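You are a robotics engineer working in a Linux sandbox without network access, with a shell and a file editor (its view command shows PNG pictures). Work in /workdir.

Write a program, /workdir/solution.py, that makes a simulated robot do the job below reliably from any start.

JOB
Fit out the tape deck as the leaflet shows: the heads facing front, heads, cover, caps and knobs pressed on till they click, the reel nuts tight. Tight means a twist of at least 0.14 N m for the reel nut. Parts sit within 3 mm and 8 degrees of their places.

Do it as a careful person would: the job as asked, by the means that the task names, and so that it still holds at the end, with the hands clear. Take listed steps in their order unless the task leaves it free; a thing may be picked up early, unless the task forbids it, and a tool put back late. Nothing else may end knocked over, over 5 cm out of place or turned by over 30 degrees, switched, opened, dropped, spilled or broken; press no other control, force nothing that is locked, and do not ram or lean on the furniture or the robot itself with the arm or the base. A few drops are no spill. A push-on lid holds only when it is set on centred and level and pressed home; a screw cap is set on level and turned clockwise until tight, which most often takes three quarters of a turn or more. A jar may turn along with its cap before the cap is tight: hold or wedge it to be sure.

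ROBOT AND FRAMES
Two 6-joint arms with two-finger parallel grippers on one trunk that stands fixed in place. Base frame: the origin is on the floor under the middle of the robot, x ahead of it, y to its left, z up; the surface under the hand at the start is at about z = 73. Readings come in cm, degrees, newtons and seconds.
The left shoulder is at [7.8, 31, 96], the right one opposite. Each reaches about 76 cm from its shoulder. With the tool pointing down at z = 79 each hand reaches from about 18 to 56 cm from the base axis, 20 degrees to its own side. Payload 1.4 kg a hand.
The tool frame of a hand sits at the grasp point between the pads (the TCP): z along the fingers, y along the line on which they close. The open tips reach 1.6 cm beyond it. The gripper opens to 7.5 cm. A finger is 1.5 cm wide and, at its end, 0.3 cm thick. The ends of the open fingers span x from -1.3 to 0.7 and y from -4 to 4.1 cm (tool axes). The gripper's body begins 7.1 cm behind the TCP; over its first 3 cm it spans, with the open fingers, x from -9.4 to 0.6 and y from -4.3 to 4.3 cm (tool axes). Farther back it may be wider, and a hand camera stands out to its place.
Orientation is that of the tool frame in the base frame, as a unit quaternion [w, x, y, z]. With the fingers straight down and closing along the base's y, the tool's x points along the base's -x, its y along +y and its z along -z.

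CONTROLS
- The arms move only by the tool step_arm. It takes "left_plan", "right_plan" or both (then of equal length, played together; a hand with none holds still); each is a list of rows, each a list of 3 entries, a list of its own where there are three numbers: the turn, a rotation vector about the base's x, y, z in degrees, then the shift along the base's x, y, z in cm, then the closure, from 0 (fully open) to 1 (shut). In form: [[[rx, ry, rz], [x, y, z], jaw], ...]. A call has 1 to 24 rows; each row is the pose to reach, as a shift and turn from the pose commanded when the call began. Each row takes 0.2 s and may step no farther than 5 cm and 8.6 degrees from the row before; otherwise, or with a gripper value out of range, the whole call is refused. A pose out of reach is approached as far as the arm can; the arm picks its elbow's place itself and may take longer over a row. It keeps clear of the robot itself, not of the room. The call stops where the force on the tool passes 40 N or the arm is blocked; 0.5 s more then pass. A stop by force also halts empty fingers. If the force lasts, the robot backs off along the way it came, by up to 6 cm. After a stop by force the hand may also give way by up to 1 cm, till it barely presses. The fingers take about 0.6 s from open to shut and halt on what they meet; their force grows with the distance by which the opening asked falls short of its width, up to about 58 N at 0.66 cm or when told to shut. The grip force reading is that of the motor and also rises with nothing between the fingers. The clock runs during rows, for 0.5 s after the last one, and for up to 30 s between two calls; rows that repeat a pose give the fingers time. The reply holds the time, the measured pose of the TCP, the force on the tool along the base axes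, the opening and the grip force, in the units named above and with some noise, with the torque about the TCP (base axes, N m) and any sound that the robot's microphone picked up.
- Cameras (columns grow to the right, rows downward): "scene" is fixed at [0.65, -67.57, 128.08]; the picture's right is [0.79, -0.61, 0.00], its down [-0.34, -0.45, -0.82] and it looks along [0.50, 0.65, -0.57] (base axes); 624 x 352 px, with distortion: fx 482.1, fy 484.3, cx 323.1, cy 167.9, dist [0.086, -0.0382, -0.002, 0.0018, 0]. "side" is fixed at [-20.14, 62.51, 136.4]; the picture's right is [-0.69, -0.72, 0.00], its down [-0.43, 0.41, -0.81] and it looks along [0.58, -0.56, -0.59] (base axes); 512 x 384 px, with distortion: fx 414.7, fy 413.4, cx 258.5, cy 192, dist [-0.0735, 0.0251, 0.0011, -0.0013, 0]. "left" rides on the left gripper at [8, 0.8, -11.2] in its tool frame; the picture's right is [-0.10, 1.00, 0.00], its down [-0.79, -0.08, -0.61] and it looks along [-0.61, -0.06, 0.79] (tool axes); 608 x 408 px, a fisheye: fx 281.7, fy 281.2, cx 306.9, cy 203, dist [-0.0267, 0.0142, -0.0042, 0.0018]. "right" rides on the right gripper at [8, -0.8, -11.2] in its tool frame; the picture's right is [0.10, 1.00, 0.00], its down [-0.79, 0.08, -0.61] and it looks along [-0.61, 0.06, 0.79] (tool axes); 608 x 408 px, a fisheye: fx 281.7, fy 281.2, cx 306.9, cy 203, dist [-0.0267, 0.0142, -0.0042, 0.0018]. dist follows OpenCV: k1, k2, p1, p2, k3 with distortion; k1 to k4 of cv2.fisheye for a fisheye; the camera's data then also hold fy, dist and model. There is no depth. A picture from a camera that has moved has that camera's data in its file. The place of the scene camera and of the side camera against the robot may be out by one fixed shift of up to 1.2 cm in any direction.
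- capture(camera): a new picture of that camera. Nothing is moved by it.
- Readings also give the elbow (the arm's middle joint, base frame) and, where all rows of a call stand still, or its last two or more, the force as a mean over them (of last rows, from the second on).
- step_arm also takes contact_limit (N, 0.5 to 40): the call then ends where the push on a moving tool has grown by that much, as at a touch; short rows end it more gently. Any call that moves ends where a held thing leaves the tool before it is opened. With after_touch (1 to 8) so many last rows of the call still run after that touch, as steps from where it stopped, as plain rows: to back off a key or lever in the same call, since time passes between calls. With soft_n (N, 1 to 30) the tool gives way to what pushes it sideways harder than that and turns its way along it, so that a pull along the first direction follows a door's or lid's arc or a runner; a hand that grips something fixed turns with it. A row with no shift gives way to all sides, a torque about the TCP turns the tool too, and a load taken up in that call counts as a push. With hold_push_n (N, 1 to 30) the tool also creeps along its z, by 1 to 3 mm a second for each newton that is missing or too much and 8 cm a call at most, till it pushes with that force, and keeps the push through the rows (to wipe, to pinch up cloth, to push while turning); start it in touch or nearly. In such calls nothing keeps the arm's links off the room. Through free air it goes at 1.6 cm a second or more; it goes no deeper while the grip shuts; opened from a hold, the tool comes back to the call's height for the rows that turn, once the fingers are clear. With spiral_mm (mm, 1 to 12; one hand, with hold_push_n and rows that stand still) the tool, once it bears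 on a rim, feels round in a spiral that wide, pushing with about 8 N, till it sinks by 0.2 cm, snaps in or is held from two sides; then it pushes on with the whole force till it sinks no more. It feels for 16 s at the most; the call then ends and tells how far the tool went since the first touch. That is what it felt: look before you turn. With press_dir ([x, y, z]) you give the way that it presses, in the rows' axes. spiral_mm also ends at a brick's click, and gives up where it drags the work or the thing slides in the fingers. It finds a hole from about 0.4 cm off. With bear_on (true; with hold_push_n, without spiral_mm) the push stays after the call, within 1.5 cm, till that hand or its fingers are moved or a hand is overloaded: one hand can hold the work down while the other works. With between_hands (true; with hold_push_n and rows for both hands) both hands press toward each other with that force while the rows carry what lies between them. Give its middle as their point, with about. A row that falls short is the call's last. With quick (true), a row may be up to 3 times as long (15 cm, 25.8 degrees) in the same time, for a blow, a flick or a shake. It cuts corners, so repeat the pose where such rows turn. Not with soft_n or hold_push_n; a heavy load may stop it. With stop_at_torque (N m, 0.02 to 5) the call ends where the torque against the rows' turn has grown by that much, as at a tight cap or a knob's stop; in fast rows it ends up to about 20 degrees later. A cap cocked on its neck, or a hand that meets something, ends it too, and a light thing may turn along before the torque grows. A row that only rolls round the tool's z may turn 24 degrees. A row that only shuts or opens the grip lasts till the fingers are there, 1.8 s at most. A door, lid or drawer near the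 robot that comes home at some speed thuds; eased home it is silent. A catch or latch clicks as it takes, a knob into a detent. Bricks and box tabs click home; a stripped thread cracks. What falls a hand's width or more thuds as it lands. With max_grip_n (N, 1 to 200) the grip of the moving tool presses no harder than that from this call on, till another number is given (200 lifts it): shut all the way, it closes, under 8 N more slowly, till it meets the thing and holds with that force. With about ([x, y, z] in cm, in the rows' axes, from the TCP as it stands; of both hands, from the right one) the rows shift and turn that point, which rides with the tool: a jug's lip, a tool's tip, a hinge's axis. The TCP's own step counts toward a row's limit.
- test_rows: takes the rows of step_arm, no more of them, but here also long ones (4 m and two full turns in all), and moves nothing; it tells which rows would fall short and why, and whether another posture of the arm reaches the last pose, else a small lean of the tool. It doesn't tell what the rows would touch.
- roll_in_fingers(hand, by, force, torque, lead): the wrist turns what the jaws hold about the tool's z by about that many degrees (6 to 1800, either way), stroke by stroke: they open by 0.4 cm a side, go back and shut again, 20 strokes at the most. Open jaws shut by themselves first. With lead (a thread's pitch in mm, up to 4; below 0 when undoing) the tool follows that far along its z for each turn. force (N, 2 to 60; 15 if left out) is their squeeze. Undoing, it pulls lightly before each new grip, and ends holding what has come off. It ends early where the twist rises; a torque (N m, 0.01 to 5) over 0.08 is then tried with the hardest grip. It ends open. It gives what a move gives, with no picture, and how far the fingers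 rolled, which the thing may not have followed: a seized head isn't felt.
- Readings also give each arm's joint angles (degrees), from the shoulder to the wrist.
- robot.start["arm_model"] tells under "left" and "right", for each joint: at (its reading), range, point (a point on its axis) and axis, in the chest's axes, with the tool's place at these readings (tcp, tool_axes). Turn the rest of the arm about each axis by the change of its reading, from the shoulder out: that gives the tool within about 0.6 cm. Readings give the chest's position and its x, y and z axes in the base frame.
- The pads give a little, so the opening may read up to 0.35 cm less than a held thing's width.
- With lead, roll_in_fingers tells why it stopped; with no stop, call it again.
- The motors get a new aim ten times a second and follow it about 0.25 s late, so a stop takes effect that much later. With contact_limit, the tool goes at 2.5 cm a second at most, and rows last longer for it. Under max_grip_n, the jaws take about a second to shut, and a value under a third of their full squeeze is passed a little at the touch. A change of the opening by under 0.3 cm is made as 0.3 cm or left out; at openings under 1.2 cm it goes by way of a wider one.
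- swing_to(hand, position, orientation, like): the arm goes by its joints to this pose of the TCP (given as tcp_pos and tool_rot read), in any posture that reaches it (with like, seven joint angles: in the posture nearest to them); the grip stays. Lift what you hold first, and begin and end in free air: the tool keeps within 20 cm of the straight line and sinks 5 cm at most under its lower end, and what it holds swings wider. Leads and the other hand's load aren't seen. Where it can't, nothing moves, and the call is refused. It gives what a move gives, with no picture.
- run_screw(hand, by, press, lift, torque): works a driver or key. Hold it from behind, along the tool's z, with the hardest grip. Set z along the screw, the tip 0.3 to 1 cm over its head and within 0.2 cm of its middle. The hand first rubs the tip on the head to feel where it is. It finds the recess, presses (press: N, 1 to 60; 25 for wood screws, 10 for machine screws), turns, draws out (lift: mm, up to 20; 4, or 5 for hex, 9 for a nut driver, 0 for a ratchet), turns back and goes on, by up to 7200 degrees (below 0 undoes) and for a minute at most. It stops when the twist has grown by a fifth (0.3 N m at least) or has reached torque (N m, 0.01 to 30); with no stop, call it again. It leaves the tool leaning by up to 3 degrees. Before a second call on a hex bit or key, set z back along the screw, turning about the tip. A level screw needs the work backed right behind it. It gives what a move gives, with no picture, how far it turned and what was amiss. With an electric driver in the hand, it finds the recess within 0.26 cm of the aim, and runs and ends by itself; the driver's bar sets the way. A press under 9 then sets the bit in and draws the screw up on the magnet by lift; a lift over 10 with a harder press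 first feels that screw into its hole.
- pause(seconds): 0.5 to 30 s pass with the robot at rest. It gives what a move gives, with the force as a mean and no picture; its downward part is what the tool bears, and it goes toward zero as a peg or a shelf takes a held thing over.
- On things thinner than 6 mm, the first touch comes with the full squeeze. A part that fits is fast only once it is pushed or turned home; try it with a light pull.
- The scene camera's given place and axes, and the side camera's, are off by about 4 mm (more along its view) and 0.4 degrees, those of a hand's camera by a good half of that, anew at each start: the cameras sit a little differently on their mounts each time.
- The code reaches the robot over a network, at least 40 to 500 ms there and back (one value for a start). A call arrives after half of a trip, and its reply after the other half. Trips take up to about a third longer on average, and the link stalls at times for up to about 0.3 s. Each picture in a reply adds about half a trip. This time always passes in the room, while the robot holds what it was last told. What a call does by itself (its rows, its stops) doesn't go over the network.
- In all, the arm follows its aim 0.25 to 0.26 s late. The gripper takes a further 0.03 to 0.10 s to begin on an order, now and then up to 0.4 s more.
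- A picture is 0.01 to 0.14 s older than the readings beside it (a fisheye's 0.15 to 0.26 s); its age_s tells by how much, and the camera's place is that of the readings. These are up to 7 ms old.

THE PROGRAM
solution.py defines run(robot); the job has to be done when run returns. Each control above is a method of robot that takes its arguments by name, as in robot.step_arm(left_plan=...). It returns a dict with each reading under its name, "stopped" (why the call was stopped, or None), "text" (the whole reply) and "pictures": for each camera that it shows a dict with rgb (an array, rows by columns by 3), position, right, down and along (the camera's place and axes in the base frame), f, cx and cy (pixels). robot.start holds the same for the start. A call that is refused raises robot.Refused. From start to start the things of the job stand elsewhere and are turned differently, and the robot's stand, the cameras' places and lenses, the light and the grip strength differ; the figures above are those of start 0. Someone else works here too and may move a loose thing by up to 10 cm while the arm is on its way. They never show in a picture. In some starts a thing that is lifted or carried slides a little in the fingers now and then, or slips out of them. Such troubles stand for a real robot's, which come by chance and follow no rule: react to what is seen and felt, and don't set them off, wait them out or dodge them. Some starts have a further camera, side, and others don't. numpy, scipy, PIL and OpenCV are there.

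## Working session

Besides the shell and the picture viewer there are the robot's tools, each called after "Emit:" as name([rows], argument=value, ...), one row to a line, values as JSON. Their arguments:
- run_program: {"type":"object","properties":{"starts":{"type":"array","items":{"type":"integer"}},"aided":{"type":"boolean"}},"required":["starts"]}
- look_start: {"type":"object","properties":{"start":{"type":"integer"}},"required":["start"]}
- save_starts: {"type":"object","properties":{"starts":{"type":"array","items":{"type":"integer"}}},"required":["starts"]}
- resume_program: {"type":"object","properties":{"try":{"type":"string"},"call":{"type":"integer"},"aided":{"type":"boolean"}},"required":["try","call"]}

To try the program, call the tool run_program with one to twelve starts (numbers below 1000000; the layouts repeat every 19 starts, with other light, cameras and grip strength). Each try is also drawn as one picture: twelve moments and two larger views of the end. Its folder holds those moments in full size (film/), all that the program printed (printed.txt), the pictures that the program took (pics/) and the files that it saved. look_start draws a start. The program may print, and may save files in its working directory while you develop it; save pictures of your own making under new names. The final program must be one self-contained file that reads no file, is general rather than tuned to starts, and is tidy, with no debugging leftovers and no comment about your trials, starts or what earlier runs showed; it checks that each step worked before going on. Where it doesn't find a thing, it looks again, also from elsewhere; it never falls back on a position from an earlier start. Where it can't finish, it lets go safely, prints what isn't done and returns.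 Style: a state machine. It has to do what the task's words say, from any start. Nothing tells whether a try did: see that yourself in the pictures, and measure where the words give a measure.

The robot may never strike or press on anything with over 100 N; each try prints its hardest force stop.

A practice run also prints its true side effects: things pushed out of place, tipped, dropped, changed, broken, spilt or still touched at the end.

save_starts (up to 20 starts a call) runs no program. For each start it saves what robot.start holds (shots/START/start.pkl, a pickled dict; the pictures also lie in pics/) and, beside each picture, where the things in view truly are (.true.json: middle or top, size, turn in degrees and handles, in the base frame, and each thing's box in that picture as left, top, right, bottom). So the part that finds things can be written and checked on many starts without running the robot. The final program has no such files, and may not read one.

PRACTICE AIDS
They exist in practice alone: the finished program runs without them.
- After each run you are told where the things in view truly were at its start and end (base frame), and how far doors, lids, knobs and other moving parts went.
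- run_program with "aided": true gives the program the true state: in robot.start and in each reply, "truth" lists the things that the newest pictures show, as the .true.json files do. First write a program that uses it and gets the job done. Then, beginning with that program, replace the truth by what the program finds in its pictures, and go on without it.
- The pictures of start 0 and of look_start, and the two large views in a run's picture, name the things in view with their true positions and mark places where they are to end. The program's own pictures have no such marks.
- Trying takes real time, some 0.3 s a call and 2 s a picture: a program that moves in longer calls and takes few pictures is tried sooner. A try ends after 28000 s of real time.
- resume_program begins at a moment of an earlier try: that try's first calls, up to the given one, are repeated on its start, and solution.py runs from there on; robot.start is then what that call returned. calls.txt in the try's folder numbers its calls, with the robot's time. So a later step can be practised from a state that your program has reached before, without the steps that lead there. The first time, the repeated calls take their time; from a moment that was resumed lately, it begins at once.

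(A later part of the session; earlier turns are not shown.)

View /workdir/runs/024_start2074/film.png

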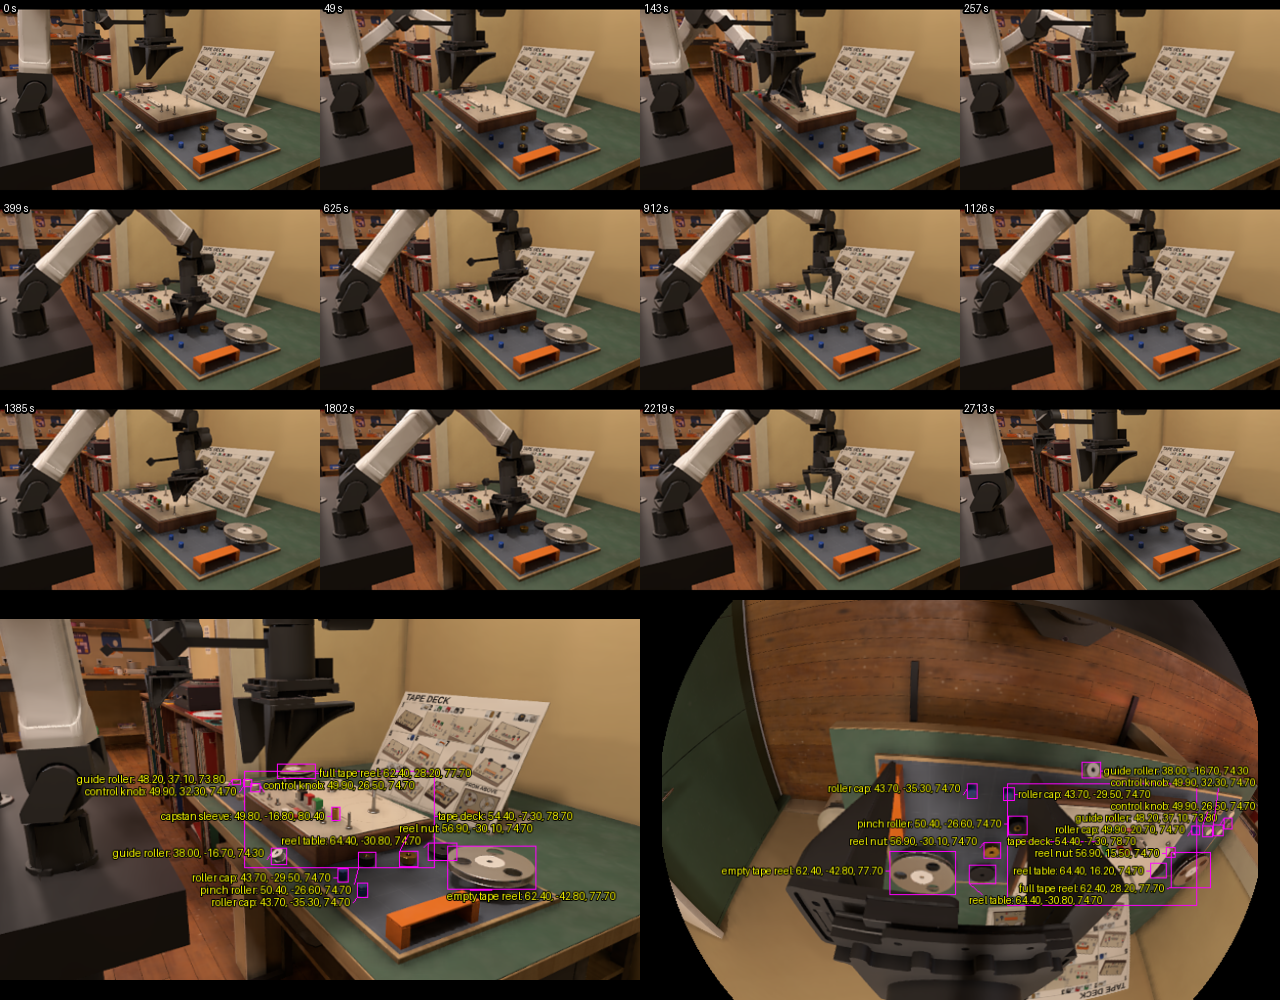

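```bash
cd /workdir; wc -l src/*; sed -n 1,420p src/j_job.py
```

```text
   105 src/a_geometry.py
   104 src/b_shapes.py
    72 src/c_kinematics.py
   214 src/d_pictures.py
   218 src/e_scene.py
   257 src/f_calibration.py
   189 src/g_arm.py
   291 src/h_finding.py
   465 src/i_planning.py
   776 src/j_job.py
  2691 total


# ---------------------------------------------------------------------------------------------- the job

CLUTTER = Thing('clutter', Shape(blocks=[(*TABLE_X, *TABLE_Y, 0, 4.5)], step=50), np.eye(4))
SURVEY_PLACES = [(8, -17), (26, -11), (42, -11), (41, 5), (25, 6)]  # for the right half of the table
VIEW_LIMITS = (-44, -15, -1), (44, 14, 10)  # of the places at which a camera is aimed in a search
BEARING_POSES = [((37, 14, 103), -15, 5), ((50, 10, 100), -20, 15), ((31, 20, 100), -25, 5), ((44, 4, 102), -30, 10)]  # for the left arm
THREAD_START, PITCH = 0.78, 0.125  # of a reel nut, above its seat
TIGHTENING = [(20, 0.25), (30, 0.35)]  # grip (N) and torque (N m) to run a nut down, and to make sure of it
NUT_OPENING, STROKE_STEP = 4.4, 7.9  # cm; degrees from row to row
STEEP, FLAT = 22, 69  # degrees from the vertical; a steeper view doesn't tell a height, a flatter one not a distance
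MOST_ASKEW, MOST_SLID = 14, 0.85  # degrees and cm by which a part may move in the fingers before it is taken anew
LEAN, SWEEP_FORCE = (7.5, 3.5, 0), 7  # degrees about x and y, and N, with which a head feels for its slot
MOST_STATES, MOST_SECONDS, MOST_SETBACKS, MOST_ATTEMPTS = 600, 2700, 9, 10


class Trouble(Exception):
    """A step went wrong."""


class Slipped(Trouble):
    """The part has left the fingers."""


class Hopeless(Trouble):
    """There is no use in trying again."""


class State(enum.Enum):
    """Each state is a method of Job, which returns the next."""
    ORIENT = 'orient'
    FIND = 'find'
    CHOOSE = 'choose'
    PLAN = 'plan'
    DRAG = 'drag'
    PICK = 'pick'
    PUT_DOWN = 'put_down'
    ENTER = 'enter'
    PRESS = 'press'
    RELEASE = 'release'
    CHECK = 'check'
    PUSH_HOME = 'push_home'
    TIGHTEN = 'tighten'
    RECOVER = 'recover'
    FINISH = 'finish'


def slant_of(arm, tool, place):
    """How far from the vertical the hand's own camera would look at a place."""
    return angle_between(apply(tool, arm.calibration.mount[:3, 3]) - place, EZ)


class Job:
    def __init__(self, robot):
        self.robot, self.bench = robot, Bench()
        self.bench.arms = [Arm(robot, side, self.bench) for side in ('left', 'right')]
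        self.steps, self.seated = leaflet(), []
        self.hints, self.searches, self.full_reel = [], 0, None
        self.seat = self.part = self.leg = self.pull = self.watcher = self.trouble = None
        self.grip = None  # the pose of the held part in the tool's frame
        self.shunned, self.setbacks, self.tries, self.tight = [], 0, 0, False
        self.attempts, self.dipped, self.grip_fits = 0, [], []  # with the part that is held
        self.state = State.ORIENT

    def run(self):
        for _ in range(MOST_STATES):
            note('==', self.state.name, self.seat and self.seat.name, 't', max(a.reply['time'] for a in self.bench.arms))  # dev
            if self.state is State.FINISH or max(arm.reply['time'] for arm in self.bench.arms) > MOST_SECONDS:
                break
            try:
                self.state = getattr(self, self.state.value)()
            except (Trouble, self.robot.Refused) as trouble:
                note('!! TROUBLE', repr(trouble))  # dev
                print(f'Setback: {trouble}.')
                self.trouble, self.state = trouble, State.RECOVER
                self.setbacks += 1
                if self.setbacks > MOST_SETBACKS or isinstance(trouble, Hopeless):
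                    break
        self.finish()

    # ------------------------------------------------------------------------------------------ moving and looking

    @property
    def arm(self):
        return self.leg.arm

    def other_than(self, arm):
        return next(other for other in self.bench.arms if other is not arm)

    def loose(self, kind):
        return [p for p in self.bench.parts if p.kind is kind and p not in self.seated]

    def others(self):
        return [t for t in self.bench.things if t is not self.part]

    def held(self):
        return [] if self.grip is None else [Thing(self.part.name, self.part.shape, self.arm.tool @ self.grip)]

    def travel(self, arm, tool):
        """Takes an arm to a pose through free air, with the other one parked unless it holds the part."""
        other = self.other_than(arm)
        if self.grip is None and not other.parked and not arm.parked:
            self.park_both()
        elif self.grip is None or other is not self.arm:
            self.park(other)
        self.swing(arm, tool)

    def park_both(self):
        """Parks the arms in whichever order they get past each other."""
        for arm in self.bench.arms:
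            with contextlib.suppress(Trouble, self.robot.Refused):
                self.park(arm)
        for arm in self.bench.arms:
            self.park(arm)

    def swing(self, arm, tool):
        loaded = self.grip is not None and arm is self.arm
        if not loaded and arm.opening > (1 - arm.closure) * FULL_OPENING + 1:
            arm.play([np.zeros(6)])
        for _ in range(3):
            way = way_to(arm, tool, Thing('load', self.part.shape, self.grip) if loaded else None)
            if way is None:
                raise Trouble(f'the {arm.side} arm has no clear way')
            arm.parked = False
            arrived = arm.swing(way)
            note('   swing', arm.side, len(way), arrived, arm.reply['stopped'], apply(arm.tool, TIP) - apply(tool, TIP))  # dev
            if loaded:
                self.feel_grip()
            if arrived or arm.miss(tool, TIP) < 1.5:
                return
            if not arm.stretched:
                break
        raise Trouble(f'the {arm.side} arm was stopped on its way')

    def park(self, arm):
        if not arm.parked:
            self.swing(arm, arm.calibration.base() @ pose((27, 38 * arm.hand_side, 97), hand_axes(0, 0)))
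            arm.parked = True
        if arm is self.watcher:
            self.watcher = None

    def shift(self, arm, way, **options):
        tool = arm.tool
        return arm.move(*[pose(step) @ tool for step in way], **options)

    def view_of(self, place, distance, unlike=(), slant=20):
        """A list with a view of a place by the nearer of the arms that can get one; empty if neither can."""
        for arm in sorted(self.bench.arms, key=lambda a: length(a.foot - place) + 8 * a.parked):
            tool = viewpoint(arm, place, distance, [view.eye for view in unlike], slant=slant)
            if tool is not None:
                arm.set_opening(FULL_OPENING)
                self.travel(arm, tool)
                return [arm.look()]
        return []

    def two_views(self, place, distance):
        views = self.view_of(place, distance)
        return views + self.view_of(place, distance, views)

    def feel_grip(self):
        if self.arm.opening < 0.9 * self.leg.grasp.width - 0.45:
            raise Slipped(f'the {self.part.name} slipped out of the fingers')

    def lose(self, part, place):
        """Forgets where a part is, and notes where to look for it first."""
        stand = stand_under(part)
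        stands = [t for t in self.bench.parts if stand and t.shape is stand.shape and overlap(t, stand) > 0.3]
        self.bench.parts = [t for t in self.bench.parts if t is not part and t not in stands]
        self.hints.append((part.kind, np.r_[np.clip(place[:2], *WORK_AREA.T), floor_heights(place, self.bench.things) + 1]))

    # ------------------------------------------------------------------------------------------ finding

    def orient(self):
        """Each arm finds the deck, and so itself."""
        for arm in self.bench.arms:
            arm.calibration.restart(np.eye(4))
            arm.move(pose((27, 38 * arm.hand_side, 97), hand_axes(0, 0)))
            arm.parked = True
        for arm in self.bench.arms:
            for place, direction, tilt in BEARING_POSES:
                arm.calibration.restart(np.eye(4))
                arm.move(pose(np.multiply(place, (1, arm.hand_side, 1)), hand_axes(direction * arm.hand_side, tilt)))
                if arm.find_bearings():
                    break
            else:
                print('The tape deck was not found.')
                return State.FINISH
            arm.look()
            if arm is self.bench.arms[0]:
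                arm.move(arm.calibration.base() @ pose((27, 38 * arm.hand_side, 97), hand_axes(0, 0)))
            else:
                arm.parked = False
        return State.FIND

    def missing(self):
        return [kind for kind in KINDS if kind is not HOLDERS and lacking(kind, self.bench.parts) > 0]

    def find(self):
        """Looks for the parts that aren't known: where they were lost, then all over the table, then again from elsewhere."""
        hints, self.hints = self.hints, []
        self.bench.unseen, self.searches = [CLUTTER], self.searches + 1
        views = [v for _, place in hints for v in self.two_views(np.clip(place, *VIEW_LIMITS), 25)]
        self.identify(views, hints)
        for again in range(2):
            for side in (1, -1):
                if self.missing():
                    places = [np.array([side * x, y, 1.0]) for x, y in SURVEY_PLACES] + [np.array([side * 8, 0, 6.0])] * bool(self.leg)
                    views += [v for place in places for v in self.view_of(place, 24, views if again else ())]
                    self.identify(views if self.leg or side < 0 else [], hints)
        self.bench.unseen = []
        return State.CHOOSE

    def identify(self, views, hints):
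        """Finds the missing parts in some views, with a closer look at those that don't show plainly."""
        if not views:
            return
        known = self.bench.things
        survey = Survey([view for view in views if view.trusted], known, hints)
        doubtful = [part for kinds in LOOK_ALIKES for part in survey.find(kinds)]
        note('   found', [(p.name, p.centre, p.sight, round(angle_between(p.pose[:3, 2], EZ))) for p in survey.things if p not in self.bench.things and p.sight])  # dev
        note('   doubtful', [(p.name, p.centre, p.sight, round(angle_between(p.pose[:3, 2], EZ))) for p in doubtful])  # dev
        self.bench.parts, self.bench.unseen, unsure = survey.things[1:], [], []
        for part in surest(doubtful):
            rivals = [p for p in unsure if p.kind is part.kind]
            outdone = sum(p.sight > part.sight + 0.12 for p in rivals) >= lacking(part.kind, self.bench.parts)
            if part.kind is not HOLDERS and not outdone and not clashes(part, self.bench.things) and len(rivals) < 3:
                close = self.two_views(part.centre, 17)
                views += close
                alike = next(kinds for kinds in LOOK_ALIKES if part.kind in kinds)
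                part = surest(fit_at(kind, part.centre, close, self.bench.things) for kind in alike)[0]
                note('   closer', part.name, part.sight, part.centre, angle_between(part.pose[:3, 2], EZ))  # dev
                unsure += [] if self.admit(part, part.kind.plain) else [part]
        for part in surest(unsure):
            self.admit(part, (0.72 if self.searches < 2 else 0.6) * part.kind.plain)
        for part in [p for p in self.bench.parts if self.leg and p not in known and p.kind not in (None, HOLDERS) and not stand_under(p)]:
            part.pose = true_way_up(part, views, [t for t in self.bench.things if t is not part])
            note('   way up', part.name, angle_between(part.pose[:3, 2], EZ))  # dev
        for head in [p for p in self.bench.parts if p.kind in HEADS and not self.leg and not stand_under(p)]:
            around = apply(pose((*head.centre[:2], 0.5)), circle(3.0, 0, 1.5)[:, :3])
            holder = surest(fit_at(HOLDERS, place, views, self.bench.things) for place in around if not head.centre[2] > PLATE_Z)
            note('   holder', [(h.centre, h.sight) for h in holder[:1]])  # dev
            self.bench.parts += [h for h in holder[:1] if h.sight > 0.65 and not clashes(h, [t for t in self.bench.parts if t is not head])]
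        for cover in [p for p in self.loose(COVERS) if p not in known and p.pose[2, 2] > 0.9]:
            self.face(cover, views)
        if len(self.loose(REELS)) == 2 and self.full_reel not in self.bench.parts:
            note('   tape', [(r.centre, tape_on(r, views)) for r in self.loose(REELS)])  # dev
            self.full_reel = max(self.loose(REELS), key=lambda reel: tape_on(reel, views))

    def face(self, cover, views):
        """Makes sure which side of the cover is the open one, if need be with more views of it."""
        things, more = [t for t in self.bench.things if t is not cover], []
        for _ in range(3):
            if abs(wall_seen(cover, views + more, things)) < 0.6:
                more += self.view_of(cover.centre, 22, more, 40)
        note('   wall', wall_seen(cover, views + more, things), len(more))  # dev
        if wall_seen(cover, views + more, things) < 0:
            cover.pose = cover.pose @ pose(0 * EZ, turn(EZ, 180))

    def admit(self, part, least_sight):
        """Takes a part as known if it shows well enough and there is room for it."""
        admitted = part.sight > least_sight and lacking(part.kind, self.bench.parts) > 0 and not clashes(part, self.bench.things)
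        self.bench.parts += filter(None, (part, stand_under(part))) if admitted else []
        return admitted

    def choose(self):
        """Takes the next seat in the leaflet's order, and the part for it."""
        open_seats = next(filter(None, ([seat for seat in step if not seat.done] for step in self.steps)), None)
        if not open_seats:
            return State.FINISH
        # A head that has fallen over needs the hand to lie low beside its slot, so it goes in before its neighbours.
        seat = min(open_seats, key=lambda s: not (s.kind in HEADS and any(p.pose[2, 2] < 0.9 for p in self.loose(s.kind))))
        if seat is not self.seat:
            self.seat, self.shunned, self.setbacks, self.tries, self.tight = seat, [], 0, 0, False
        seats, parts = [s for s in open_seats if s.kind is seat.kind], self.loose(seat.kind)
        if len(parts) < len(seats):
            self.count_try(2, 'was not found')
            return State.FIND
        places = [s.pose(self.bench)[:3, 3] for s in seats]
        order = min(itertools.permutations(parts), key=lambda o: sum(length(p.centre - place) ** 2 for p, place in zip(o, places)))
        self.part = self.full_reel if len(seats) == 2 and self.full_reel in parts else order[seats.index(seat)]
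        return State.PLAN

    def plan(self):
        """Works out how to take the part to its seat, or what has to be shifted first."""
        if self.part.kind is not self.seat.kind:
            return State.CHOOSE
        goal = self.seat.site(self.bench)
        self.pull = pull_for(self.bench, self.part, goal) if self.part.kind is REEL_TABLES and self.tries < 2 else None
        if self.pull is not None:
            return State.DRAG
        legs = clearing_for(self.bench, self.part, goal) if self.part.kind is REELS and self.setbacks < 4 else None
        note('   clearing', [(l.arm.side, describe(l.start), describe(l.end)) for l in legs or []])  # dev
        legs = legs or plan(self.bench, self.part, site_of(self.part), goal, self.shunned)
        if not legs:
            self.lose(self.part, self.part.centre)
            raise Trouble(f'no way was found to take the {self.part.name}')
        self.leg, self.part = legs[0], legs[0].start.site.part
        return State.PICK

    # ------------------------------------------------------------------------------------------ taking and putting down

    def confirm(self, views):
        """Updates the part's pose from views, and tells whether it and the parts around are still there."""
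        at, seen = track(self.part, views, self.others())
        note('   track', at[:3, 3] - self.part.pose[:3, 3], np.degrees(difference(at, self.part.pose)[3:]), seen)  # dev
        gone = [p for p in self.bench.parts if p.kind not in (None, HOLDERS) and p not in self.seated and p is not self.part
                and self.searches < 8 and views and views[0].placed and is_gone(p, views[0], self.bench.things)]
        if seen < 0.5 * self.part.kind.plain:
            gone.append(self.part)
        else:
            self.part.pose = at
        for part in gone:
            note('   GONE', part.name, part.centre)  # dev
            self.lose(part, part.centre)
        return not gone

    def still_there(self, arm):
        """Like confirm, with a look from where an arm is unless that is too flat."""
        flat = slant_of(arm, arm.tool, self.part.centre) > FLAT
        return self.confirm(self.view_of(self.part.centre, 18 + self.part.shape.radius) if flat else [arm.look()])

    def drag(self):
        """Draws a reel table out from beside a reel, with a corner of the shut fingers in its bore."""
        part, before, self.tries = self.part, self.part.centre, self.tries + 1
        arm = min(self.bench.arms, key=lambda a: length(a.foot - before))
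        tool = self.hover_over(arm, apply(part.pose, part.shape.high[2] * EZ), self.pull)
        if not self.confirm([arm.look()]):
            return State.FIND
        tool = pose((part.centre - before) * (1, 1, 0)) @ tool
        arm.move(pose(0.5 * EZ) @ tool, pace=0.4)
        arm.settle(pose(0.5 * EZ) @ tool, 0.12, 2)
        arm.move(pose(-0.6 * EZ) @ tool, pose(self.pull - 0.6 * EZ) @ tool, pace=0.15)
        note('   dragged', self.pull, apply(arm.tool, LOWEST_CORNERS[0]) - apply(tool, LOWEST_CORNERS[0]), arm.felt('ft_force'), arm.sounds)  # dev
        part.pose = pose((arm.tool - tool)[:3, 3] * (1, 1, 0)) @ part.pose
        self.shift(arm, [RISE * EZ], pace=0.4)
        return State.PLAN if self.still_there(arm) else State.FIND

    def pick(self):
        arm, part, stop, grasp = self.arm, self.part, self.leg.start, self.leg.grasp
        planned, above = part.pose, pose(stop.empty_way[-1]) @ stop.tool
        low = slant_of(arm, above, part.centre) > FLAT or part.kind is REELS
        if low and not self.confirm(self.view_of(part.centre, 20 + part.shape.radius)):
            return State.FIND
        arm.set_opening(stop.opening)
        self.travel(arm, part.pose @ inverse(planned) @ above)
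        view = arm.look()
        if not low and not self.confirm([view]):
            return State.FIND
        motion = part.pose @ inverse(planned)
        if length(difference(part.pose, planned) * (1, 1, 1, 3, 3, 3)) > 0.5:
            return State.PLAN
        tool, at = motion @ stop.tool, motion @ stop.pose
        way = [pose(step) @ tool for step in [*stop.empty_way[-2::-1], 0.45 * stop.empty_way[0]]]
        arm.move(*way, pace=0.5)
        arm.settle(way[-1], 0.2, 1)
        arm.move(tool, pace=0.25)
        note('   down', apply(arm.tool, TIP) - apply(tool, TIP), arm.felt('ft_force'), arm.reply['stopped'])  # dev
        if arm.miss(tool, TIP) < 0.6:
            arm.settle(tool, 0.15, 2)
        if arm.miss(tool, TIP) < 0.4:
            grip = inverse(arm.tool) @ at
            arm.open_to(0, max_grip_n=10 if part.kind is REELS else self.squeeze())
            note('   shut', arm.opening, grasp.width, apply(arm.tool, TIP) - apply(tool, TIP))  # dev
            if -0.25 - 0.08 * grasp.width < arm.opening - grasp.width < (0.6 if part.kind is REELS else 0.2):
                return self.lift(grip)
        self.shunned.append(stop.tool)
        arm.open_to(stop.opening)
        self.shift(arm, stop.empty_way, pace=0.5)
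        self.lose(part, part.centre)
        raise Trouble(f'the fingers did not get hold of the {part.name}')

    def squeeze(self):
        return 200 if self.part.shape in (HEAD, REEL) else 40 if self.seat.clicks else 25

    def lift(self, grip):
        """Takes the part up, with its pose in the fingers as they have centred and squared it."""
        arm, part, nominal = self.arm, self.part, inverse(self.leg.grasp.tool)
        grip = moved(grip, spin=rotation_vector(align(grip[:3, :3] @ self.leg.grasp.tool[:3, 1], EY)), about=apply(grip, part.shape.centre))
        self.grip = pose(EY * (apply(nominal, part.shape.centre) - apply(grip, part.shape.centre))) @ grip
        self.bench.parts.remove(part)
        self.attempts, self.dipped, self.grip_fits = 0, [], []
        from_below = slant_of(arm, arm.tool, part.centre) > 85
        if part.kind is not REELS and not from_below:
            self.fit_grip(arm.picture(), 0.15, 0.03)
        self.shift(arm, self.leg.start.loaded_way, pace=0.4, max_grip_n=self.squeeze())
        self.feel_grip()
        if part.kind is not REELS and from_below:
            self.fit_grip(arm.picture(), 0.1, 0.3, 0.8)
        return State.ENTER if self.leg.end.site.seat else State.PUT_DOWN

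    def fit_grip(self, view, level, upright, slide=0.0):
        """Fits the part's pose in the fingers to the hand's own view, given how far it may be off level, upright and sliding down."""
        shape, own, down = self.part.shape, view.in_hand(), unit(-view.tool[2, :3] * (1, 0, 1))
        ahead, things = cross(EY, down), [Thing(t.name, t.shape, inverse(view.tool) @ t.pose) for t in self.others()]

        def best_shift(grip, level, rise, step):
            shifts = grid(spread(-level, level, step), spread(-rise, slide, step)).reshape(-1, 2) @ (ahead, down)
            scores = support(shape, grip, [own], things, shifts, 0.7) - 0.05 * length(shifts)
            return scores.max(), grip, shifts[np.argmax(scores)]

        score, grip, shift = best_shift(self.grip, level, upright * (upright > 0.1), 0.05)
        if score < 0.27 and shape is not REEL:
            pitches = np.union1d(range(-70, 71, 7), range(-12, 13, 2) if shape is COVER else ())
            pitched = [moved(grip, spin=pitch * DEGREE * EY, about=apply(grip, shape.centre)) for pitch in pitches]
            unpitched = max(1.5 * score + 0.05, 0.3), grip, shift
            score, grip, shift = max(unpitched, *[best_shift(at, 0.4, 0.4, 0.1) for at in pitched], key=first)
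            note('   pitched', score, np.degrees(difference(grip, self.grip)[4]), shift)  # dev
        leaning = self.leg.start.pose[2, :3].max() < 0.995
        freedom = freedom_of([level * ahead, upright * down, 0.02 * EY], [(3 if leaning else 1) * EY])
        expected = pose(shift - (shift @ ahead).clip(-level, level) * ahead) @ grip
        grip = refine(shape, pose(shift) @ grip, [own], freedom, things, expected=expected)
        note('   grip', (grip[:3, 3] - self.grip[:3, 3]) @ np.array([ahead, EY, down]).T, np.degrees(difference(grip, self.grip)[4]), support(shape, grip, [own], things))  # dev
        self.grip_fits.append(support(shape, grip, [own], things)[0])
        if self.grip_fits[-1] > 0.12:
            self.grip = grip

    def most_slide(self):
        """How far the part can slide down between the fingers before it is out of them."""
        return 1.8 if self.part.shape is COVER else 1.1
```

```bash
cd /workdir; cat src/h_finding.py
```

```text
# ---------------------------------------------------------------------------------------------- finding the parts

LEANING = unit(np.array([0.53, 0, -1]))  # what points down of a round part that stands on the mat's edge


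def is_mounted_reel(thing):
    return thing.kind is REELS and thing.centre[2] > PLATE_Z + 1


def floor_heights(points, things):
    """The heights at which a part would come to rest at some points: on table, mat, deck (the first of the things) or a reel on it."""
    on_deck = (abs(apply(inverse(things[0].pose), points)[..., :2]) < DECK.high[:2]).all(-1)
    heights = np.where(on_deck, PLATE_Z, np.where((abs(points[..., :2]) < MAT_OUTER).all(-1), 0.0, TABLE_Z))
    for reel in filter(is_mounted_reel, things):
        heights = np.where(length((points - reel.centre)[..., :2]) < REEL.high[0], reel.centre[2] + REEL.centre[2], heights)
    return heights


def balance(view, things):
    """Notes in a view where the mat's rim is in it and what colour the mat has, as mat, table and deck show it."""
    view.mute(np.vstack([MAT_RIM, MAT_EDGE, placed(pose(TABLE_Z * EZ), MAT_EDGE)]))
    points = grid(spread(-48, 48, 2.5), spread(-18, 21, 2.5), (0,)).reshape(-1, 3)
    points[:, 2] = floor_heights(points, things[:1])
    points = points[view.shows(points, things) & (length(points - view.eye) < 45)]
    view.white = np.zeros(3)
    if len(points):
        view.white = np.median(view.tints(points) - [FLOOR_TINTS[z] for z in points[:, 2]], axis=0)


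def likeness(tints, colour):
    return np.exp(-0.5 * np.sum(((tints - colour[..., :3]) / colour[..., 3:]) ** 2, axis=-1))


def colour_support(kind, at, views, things, shifts=NO_SHIFT):
    """How well the colours in the views are those of a part at this pose (0 to 1), for each shift."""
    total, count, points = np.zeros(len(shifts)), 3, apply(at, kind.spots[:, :3])
    normals = kind.spot_normals @ at[:3, :3].T
    shade = np.outer(kind.shading * (1 - normals[:, 2].clip(0)), (1, 0, 0))
    for view in views:
        shown = view.shows(points, things) & ~kind.shape.hides(apply(inverse(at), view.eye), kind.spots[:, :3], -0.03)
        if kind.mirrors:
            shown &= (points - view.eye)[:, 2] > 2 * np.sum((points - view.eye) * normals, axis=1) * normals[:, 2]
        if shown.any():
            total += likeness(view.tints_at(view.shifted(points[shown], shifts)) + shade[shown], kind.spots[shown, 3:]).sum(1)
            count += shown.sum()
    return total / count


def sights(kind, at, views, things, shifts, blur):
    """How surely the views show a part at this pose, by its edges and its colours, for each shift."""
    edges = support(kind.shape, at, views, things, shifts, blur).clip(0)
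    return edges + np.sqrt(edges * colour_support(kind, at, views, things, shifts))


def sight(kind, at, views, things):
    return sights(kind, at, views, things, NO_SHIFT, 0)[0]


def resting(shape, underside, place, floor, direction=0.0):
    """The pose of a shape that lies on a floor with its middle over a place."""
    axes = turn(EZ, direction) @ (turn(EX, 180) if underside[2] == 1 else align(underside, -EZ))
    return pose((*(place - axes @ shape.centre)[:2], floor - (shape.skin @ axes[2]).min()), axes)


def likely_poses(kind, place, things):
    """The poses in which a part may lie about a place, in groups, the likeliest group first."""
    def poses(underside, floor):
        directions = np.arange(0, 360, min(20, 40 / kind.shape.radius)) / (2 if kind.reversible else 1)
        directions = (0,) if kind.round and abs(underside[2]) == 1 else directions
        return [resting(kind.shape, underside, place, floor, d) for d in directions]

    floors = np.unique(floor_heights(place + circle(0.8, 0, 1)[:, :3], things))
    if kind.stand:
        yield poses(-EZ, kind.stand_height + kind.shape.low[2])
    for underside in kind.undersides:
        group = [at for floor in floors for at in poses(underside, floor)]
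        if kind.round and underside[2] == -1 and abs(max(abs(place[:2]) - MAT_OUTER)) < 2:
            group += [resting(kind.shape, LEANING, place, TABLE_Z, d) for d in range(0, 360, 90)]
        yield group


def search(kind, poses, views, things, reach):
    """The best fit of a part's shape near any of some poses, as its sight and its pose."""
    shifts = grid(*[spread(-reach, reach, max(0.15, reach / 12))] * 2, (0,)).reshape(-1, 3)
    rough = []
    for at in poses:
        scores = sights(kind, at, views[:2], things, shifts, 1.0)
        rough.append((scores.max(), pose(shifts[np.argmax(scores)]) @ at))
    rough = [at for _, at in sorted(rough, key=first, reverse=True)[:2 if len(poses) < 8 else 5]]
    fits = [refine(kind.shape, at, views, freedom_of([0.3 * EX, 0.3 * EY], [8 * EZ]), things) for at in rough]
    return max(((sight(kind, at, views, things), at) for at in fits), key=first)


def best_views(place, radius, views, things):
    """Up to three views that show the most of a place."""
    points = place + np.vstack([circle(radius, z, radius / 2)[:, :3] for z in (-0.5, 0.3)])
    merits = [(view.shows(points, things).mean() ** 2 / length(place - view.eye), view) for view in views]
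    merits = sorted(merits, key=first, reverse=True)[:3]
    return [view for merit, view in merits if merit > max(0.005, 0.53 * merits[0][0])]


def fit_at(kind, place, views, things, ways=9, enough=0.15):
    """The part of a kind that fits best about a place, in any of the so many likeliest ways to lie, till one is plainer than enough."""
    views = best_views(place, kind.shape.high[0], views, things)
    around = place + circle(kind.shape.radius + 1.5, 0, 1.0)[:, :3]
    near = [t for t in things if any(view.blockers(around, [t]) for view in views)]
    best = 0.0, pose(place)
    for count, poses in zip(range(ways), likely_poses(kind, place, things)):
        if not views or best[0] > kind.plain + enough:
            break
        score, at = search(kind, poses, views, near, 0.6 + 0.4 * kind.shape.radius if kind.colours else 2.0)
        best = max(best, (score - 0.03 * min(count, 2), at), key=first)
    if best[0] > 0.5:
        at = refine(kind.shape, best[1], views, freedom_of(np.diag([0.3, 0.3, 0.15]), np.diag([5, 5, 5])), near)
        best = max(best, (sight(kind, at, views, near) - 0.06, at), key=first)
    nearest = min([length(place - view.eye) for view in views], default=0)
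    on_table = (apply(best[1], kind.shape.centre)[:2] - WORK_AREA.T).prod(0).max() < 0
    return Thing(kind.name, kind.shape, best[1], kind, best[0] * np.interp(nearest, (35, 45), (1, 0.7)) * on_table)


def true_way_up(part, views, things):
    """The pose of a part that may have tumbled, after trying every way in which it can lie."""
    shape, other = part.shape, fit_at(part.kind, part.centre, views, things, enough=np.inf)
    part = other if other.sight > part.sight + 0.08 else part
    if part.kind not in (CAPS, KNOBS) or abs(part.pose[2, 2]) < 0.95:
        return part.pose
    top = part.centre + shape.centre[2] * EZ
    bore, around = ([view.tints(top + circle(radius, 0, 0.1)[:, :3])[:, 0].mean() for view in best_views(top, 0.5, views, things)]
                    for radius in (0.12, 0.58))
    note('   bore', np.subtract(bore, around))  # dev
    return resting(shape, EZ if sum(bore) - sum(around) < -0.25 * len(bore) else -EZ, top, top[2] - shape.high[2])


def overlap(a, b):
    """How deep two things reach into each other."""
    if length(a.centre - b.centre) > a.shape.radius + b.shape.radius:
        return 0.0
    return max(-p.distances(apply(q.pose, np.vstack([q.shape.skin, q.shape.centre]))).min() for p, q in ((a, b), (b, a)))


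def shades(thing, place):
    """Whether a place lies in the shade under a reel, where no part is."""
    return thing.kind is REELS and length((place - thing.centre)[:2]) < 6.6 and 1 < (thing.centre - place)[2] < 4.5


def clashes(part, things):
    return any(overlap(part, t) > 0.3 or shades(t, part.centre) for t in things)


def lacking(kind, things):
    return kind.count - sum(t.kind is kind for t in things)


def surest(parts):
    return sorted(parts, key=operator.attrgetter('sight'), reverse=True)


class Survey:
    """Views of the table, laid onto level grids at the heights where parts show their colours.

    The hints are the kinds of the parts that have been lost, each with the place where it was last.
    """

    STEP, HEIGHTS = 0.3, (1.2, 2.4, 4.2)

    def __init__(self, views, things, hints):
        self.views, self.things, self.hints, self.layers = views, [], hints, []
        places = grid(*[np.arange(*ends, self.STEP) for ends in WORK_AREA], (0,))[:, :, 0]
        self.size, places = places.shape[:2], places.reshape(-1, 3)
        for height in self.HEIGHTS:
            points = places + np.outer(floor_heights(places, things) + height, EZ)
            for view in views:
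                cells = np.nonzero(length(points - view.eye) < 42)[0]
                cells = cells[view.shows(points[cells], margin=0.3)]
                self.layers.append((height, view, cells, points[cells], view.tints(points[cells]), length(points[cells] - view.eye) ** -2))
        self.places, self.floors = places, floor_heights(places, things)
        for thing in things:
            self.add(thing)

    def add(self, thing):
        """Takes a thing as known: what it covers in the views tells nothing about others."""
        self.things.append(thing)
        depth = 1.0 if thing.shape is DECK or is_mounted_reel(thing) else 1.1  # parts may lie on these
        for _, view, _, points, _, weights in self.layers:
            near = length(points - thing.centre) < thing.shape.radius + 6
            weights[near] *= ~thing.hides(view.eye, view.eye + (points[near] - view.eye) * depth, 0.05)

    def likely_places(self, kind):
        """The places that have most of a kind's colour or, if that is like the mat's, most corners; the best first."""
        size, peaks, places = kind.shape.high[:2].mean() / self.STEP, [], []
        for level in {min(self.HEIGHTS, key=lambda h: abs(z + 0.75 * kind.shape.high[2] - h)) for z in (0, kind.stand_height)}:
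            feature, total = np.zeros(len(self.places)), np.full(len(self.places), 2e-4)
            for height, view, cells, points, tints, weights in self.layers:
                if height == level:
                    matches = [likeness(tints, np.ravel(colour)) for colour in kind.colours]
                    if not matches:  # like the mat, but unlike the deck's plate
                        corners = sample(view.corners, view.pixels(points))
                        matches = [3 * np.where(self.floors[cells] > 0, likeness(tints, kind.spots[0, 3:]), corners)]
                    feature[cells] += weights * np.max(matches, axis=0)
                    total[cells] += weights
            inner, outer = (cv2.GaussianBlur((feature / total).reshape(self.size), (0, 0), f * size) for f in (0.6, 1.6))
            blobs = inner - outer
            tops = ((blobs == cv2.dilate(blobs, np.ones((9, 9)))) & (blobs > 0.03)).ravel()
            floors = self.floors[tops]
            peaks += zip(blobs.ravel()[tops] / np.where(floors > 0, 2.5, 1), self.places[tops] + np.outer(floors + level, EZ))
        for _, place in sorted(peaks, key=first, reverse=True):
            taken = any(t.distances(place[None])[0] < 0 or shades(t, place) for t in self.things)
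            places += [] if taken or any(length((place - other)[:2]) < 0.7 for other in places) else [place]
        return places

    def find(self, kinds):
        """Looks for parts of kinds that are alike. Those that show plainly are known from now on; it returns the doubtful ones."""
        places = {kind: self.likely_places(kind)[:45 if kind.round or not kind.colours else 10]
                  for kind in kinds if lacking(kind, self.things)}
        fits = [fit_at(kind, place, self.views, self.things, 1) for kind in places for place in places[kind][:kind.count + 5]]
        fits += [fit_at(kind, place, self.views, self.things) for kind, place in self.hints if kind in places]

        def go_on(kind, more_places, ways):
            for place in more_places:
                plain = self.plain(fits)
                if lacking(kind, self.things + plain) and all(p.distances(place[None])[0] > 1 for p in plain if p.kind is kind):
                    fits.append(fit_at(kind, place, self.views, self.things, ways))

        for kind, likely in places.items():
            go_on(kind, likely[kind.count + 5:], 1)
            likeliest = likely[:kind.count + 3]
            best = [p.centre for p in surest(fits) if p.kind is kind and all(length((p.centre - q)[:2]) > 1 for q in likeliest)]
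            go_on(kind, likeliest + best[:kind.count + 1] + likely[kind.count + 3:16] * (not kind.colours), 9)
        for part in self.plain(fits):
            for thing in filter(None, (part, stand_under(part))):
                self.add(thing)
        return self.apart([p for p in fits if p.sight > 0.45 * p.kind.plain and lacking(p.kind, self.things)])

    def apart(self, fits):
        """Those fits that clash neither with a better one nor with a known thing, the best first."""
        parts = []
        for part in surest(fits):
            parts += [] if clashes(part, self.things + parts) else [part]
        return parts

    def plain(self, fits):
        parts = []
        for part in self.apart([p for p in fits if p.sight > p.kind.plain]):
            parts += [part] if lacking(part.kind, self.things + parts) else []
        return parts


def stand_under(part):
    """The holder or stand on which a part is, if it is on one."""
    kind = part.kind
    if kind.stand and part.pose[2, 2] > 0.95 and abs(part.pose[2, 3] - kind.stand_height) < 0.35:
        at = pose((*part.pose[:2, 3], 0), turn(EZ, heading(part.pose[:3, 0])))
        return Thing('stand', kind.stand, at, HOLDERS if kind.stand is HOLDER else None)
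    return None


def track(part, views, things, reach=1.0):
    """The pose near a part's known one that the views show, and its sight."""
    shape, (*_, upright) = part.shape, abs(part.pose[2, :3])
    shifts = grid(*[spread(-reach, reach, 0.1)] * 2, (0,)).reshape(-1, 3)
    scores = support(shape, part.pose, views, things, shifts, 1.0) - 0.04 * length(shifts)
    spins = [4 * EZ] * int(upright < 0.99 or not part.kind.round) + [3 * EX, 3 * EY] * int(abs(part.pose[2, :3]).max() < 0.995)
    at = refine(shape, pose(shifts[np.argmax(scores)]) @ part.pose, views, freedom_of(np.diag([0.2, 0.2, 0.06]), spins), things)
    return at, sight(part.kind, at, views, things)


def is_gone(part, view, things):
    """Whether a view shows a part's place well, but not the part."""
    others = [t for t in things if t is not part]
    if length(part.centre - view.eye) > 27 or view.shows(apply(part.pose, part.shape.skin[::3]), others, 0.4).mean() < 0.85:
        return False
    return sight(part.kind, part.pose, [view], others) < 0.3 and track(part, [view], others, 0.5)[1] < 0.42 * part.kind.plain


def wall_seen(cover, views, things):
    """How surely some views show a cover's wall on the side where its pose has it; below zero if on the other."""
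    wall, total = grid(spread(-4, 4, 1), (cover.shape.high[1],), (0.7, 1.3)).reshape(-1, 3), 0.0
    for view, side in itertools.product(views, (1, -1)):
        face = apply(cover.pose, wall * (1, side, 1))
        aspect = side * unit(view.eye - face) @ cover.pose[:3, 1]
        shown = view.shows(face, things, 0.3) & (abs(aspect - 0.5) < 0.3) & (length(view.eye - face) < 40)
        total += side * aspect[shown] @ (view.tints(face)[shown, 1] - 0.25).clip(-0.2, 0.2)
    return total


def tape_on(reel, views):
    """How much of the ring of windows in a reel's flange shows the colour of tape."""
    ring = apply(reel.pose, np.vstack([circle(radius, 1.2, 0.3)[:, :3] for radius in (3.8, 4.2, 4.6)]))
    return np.mean(np.concatenate([likeness(view.tints(ring[view.shows(ring)]), np.ravel(TAPE)) for view in views] + [[0]]))
```

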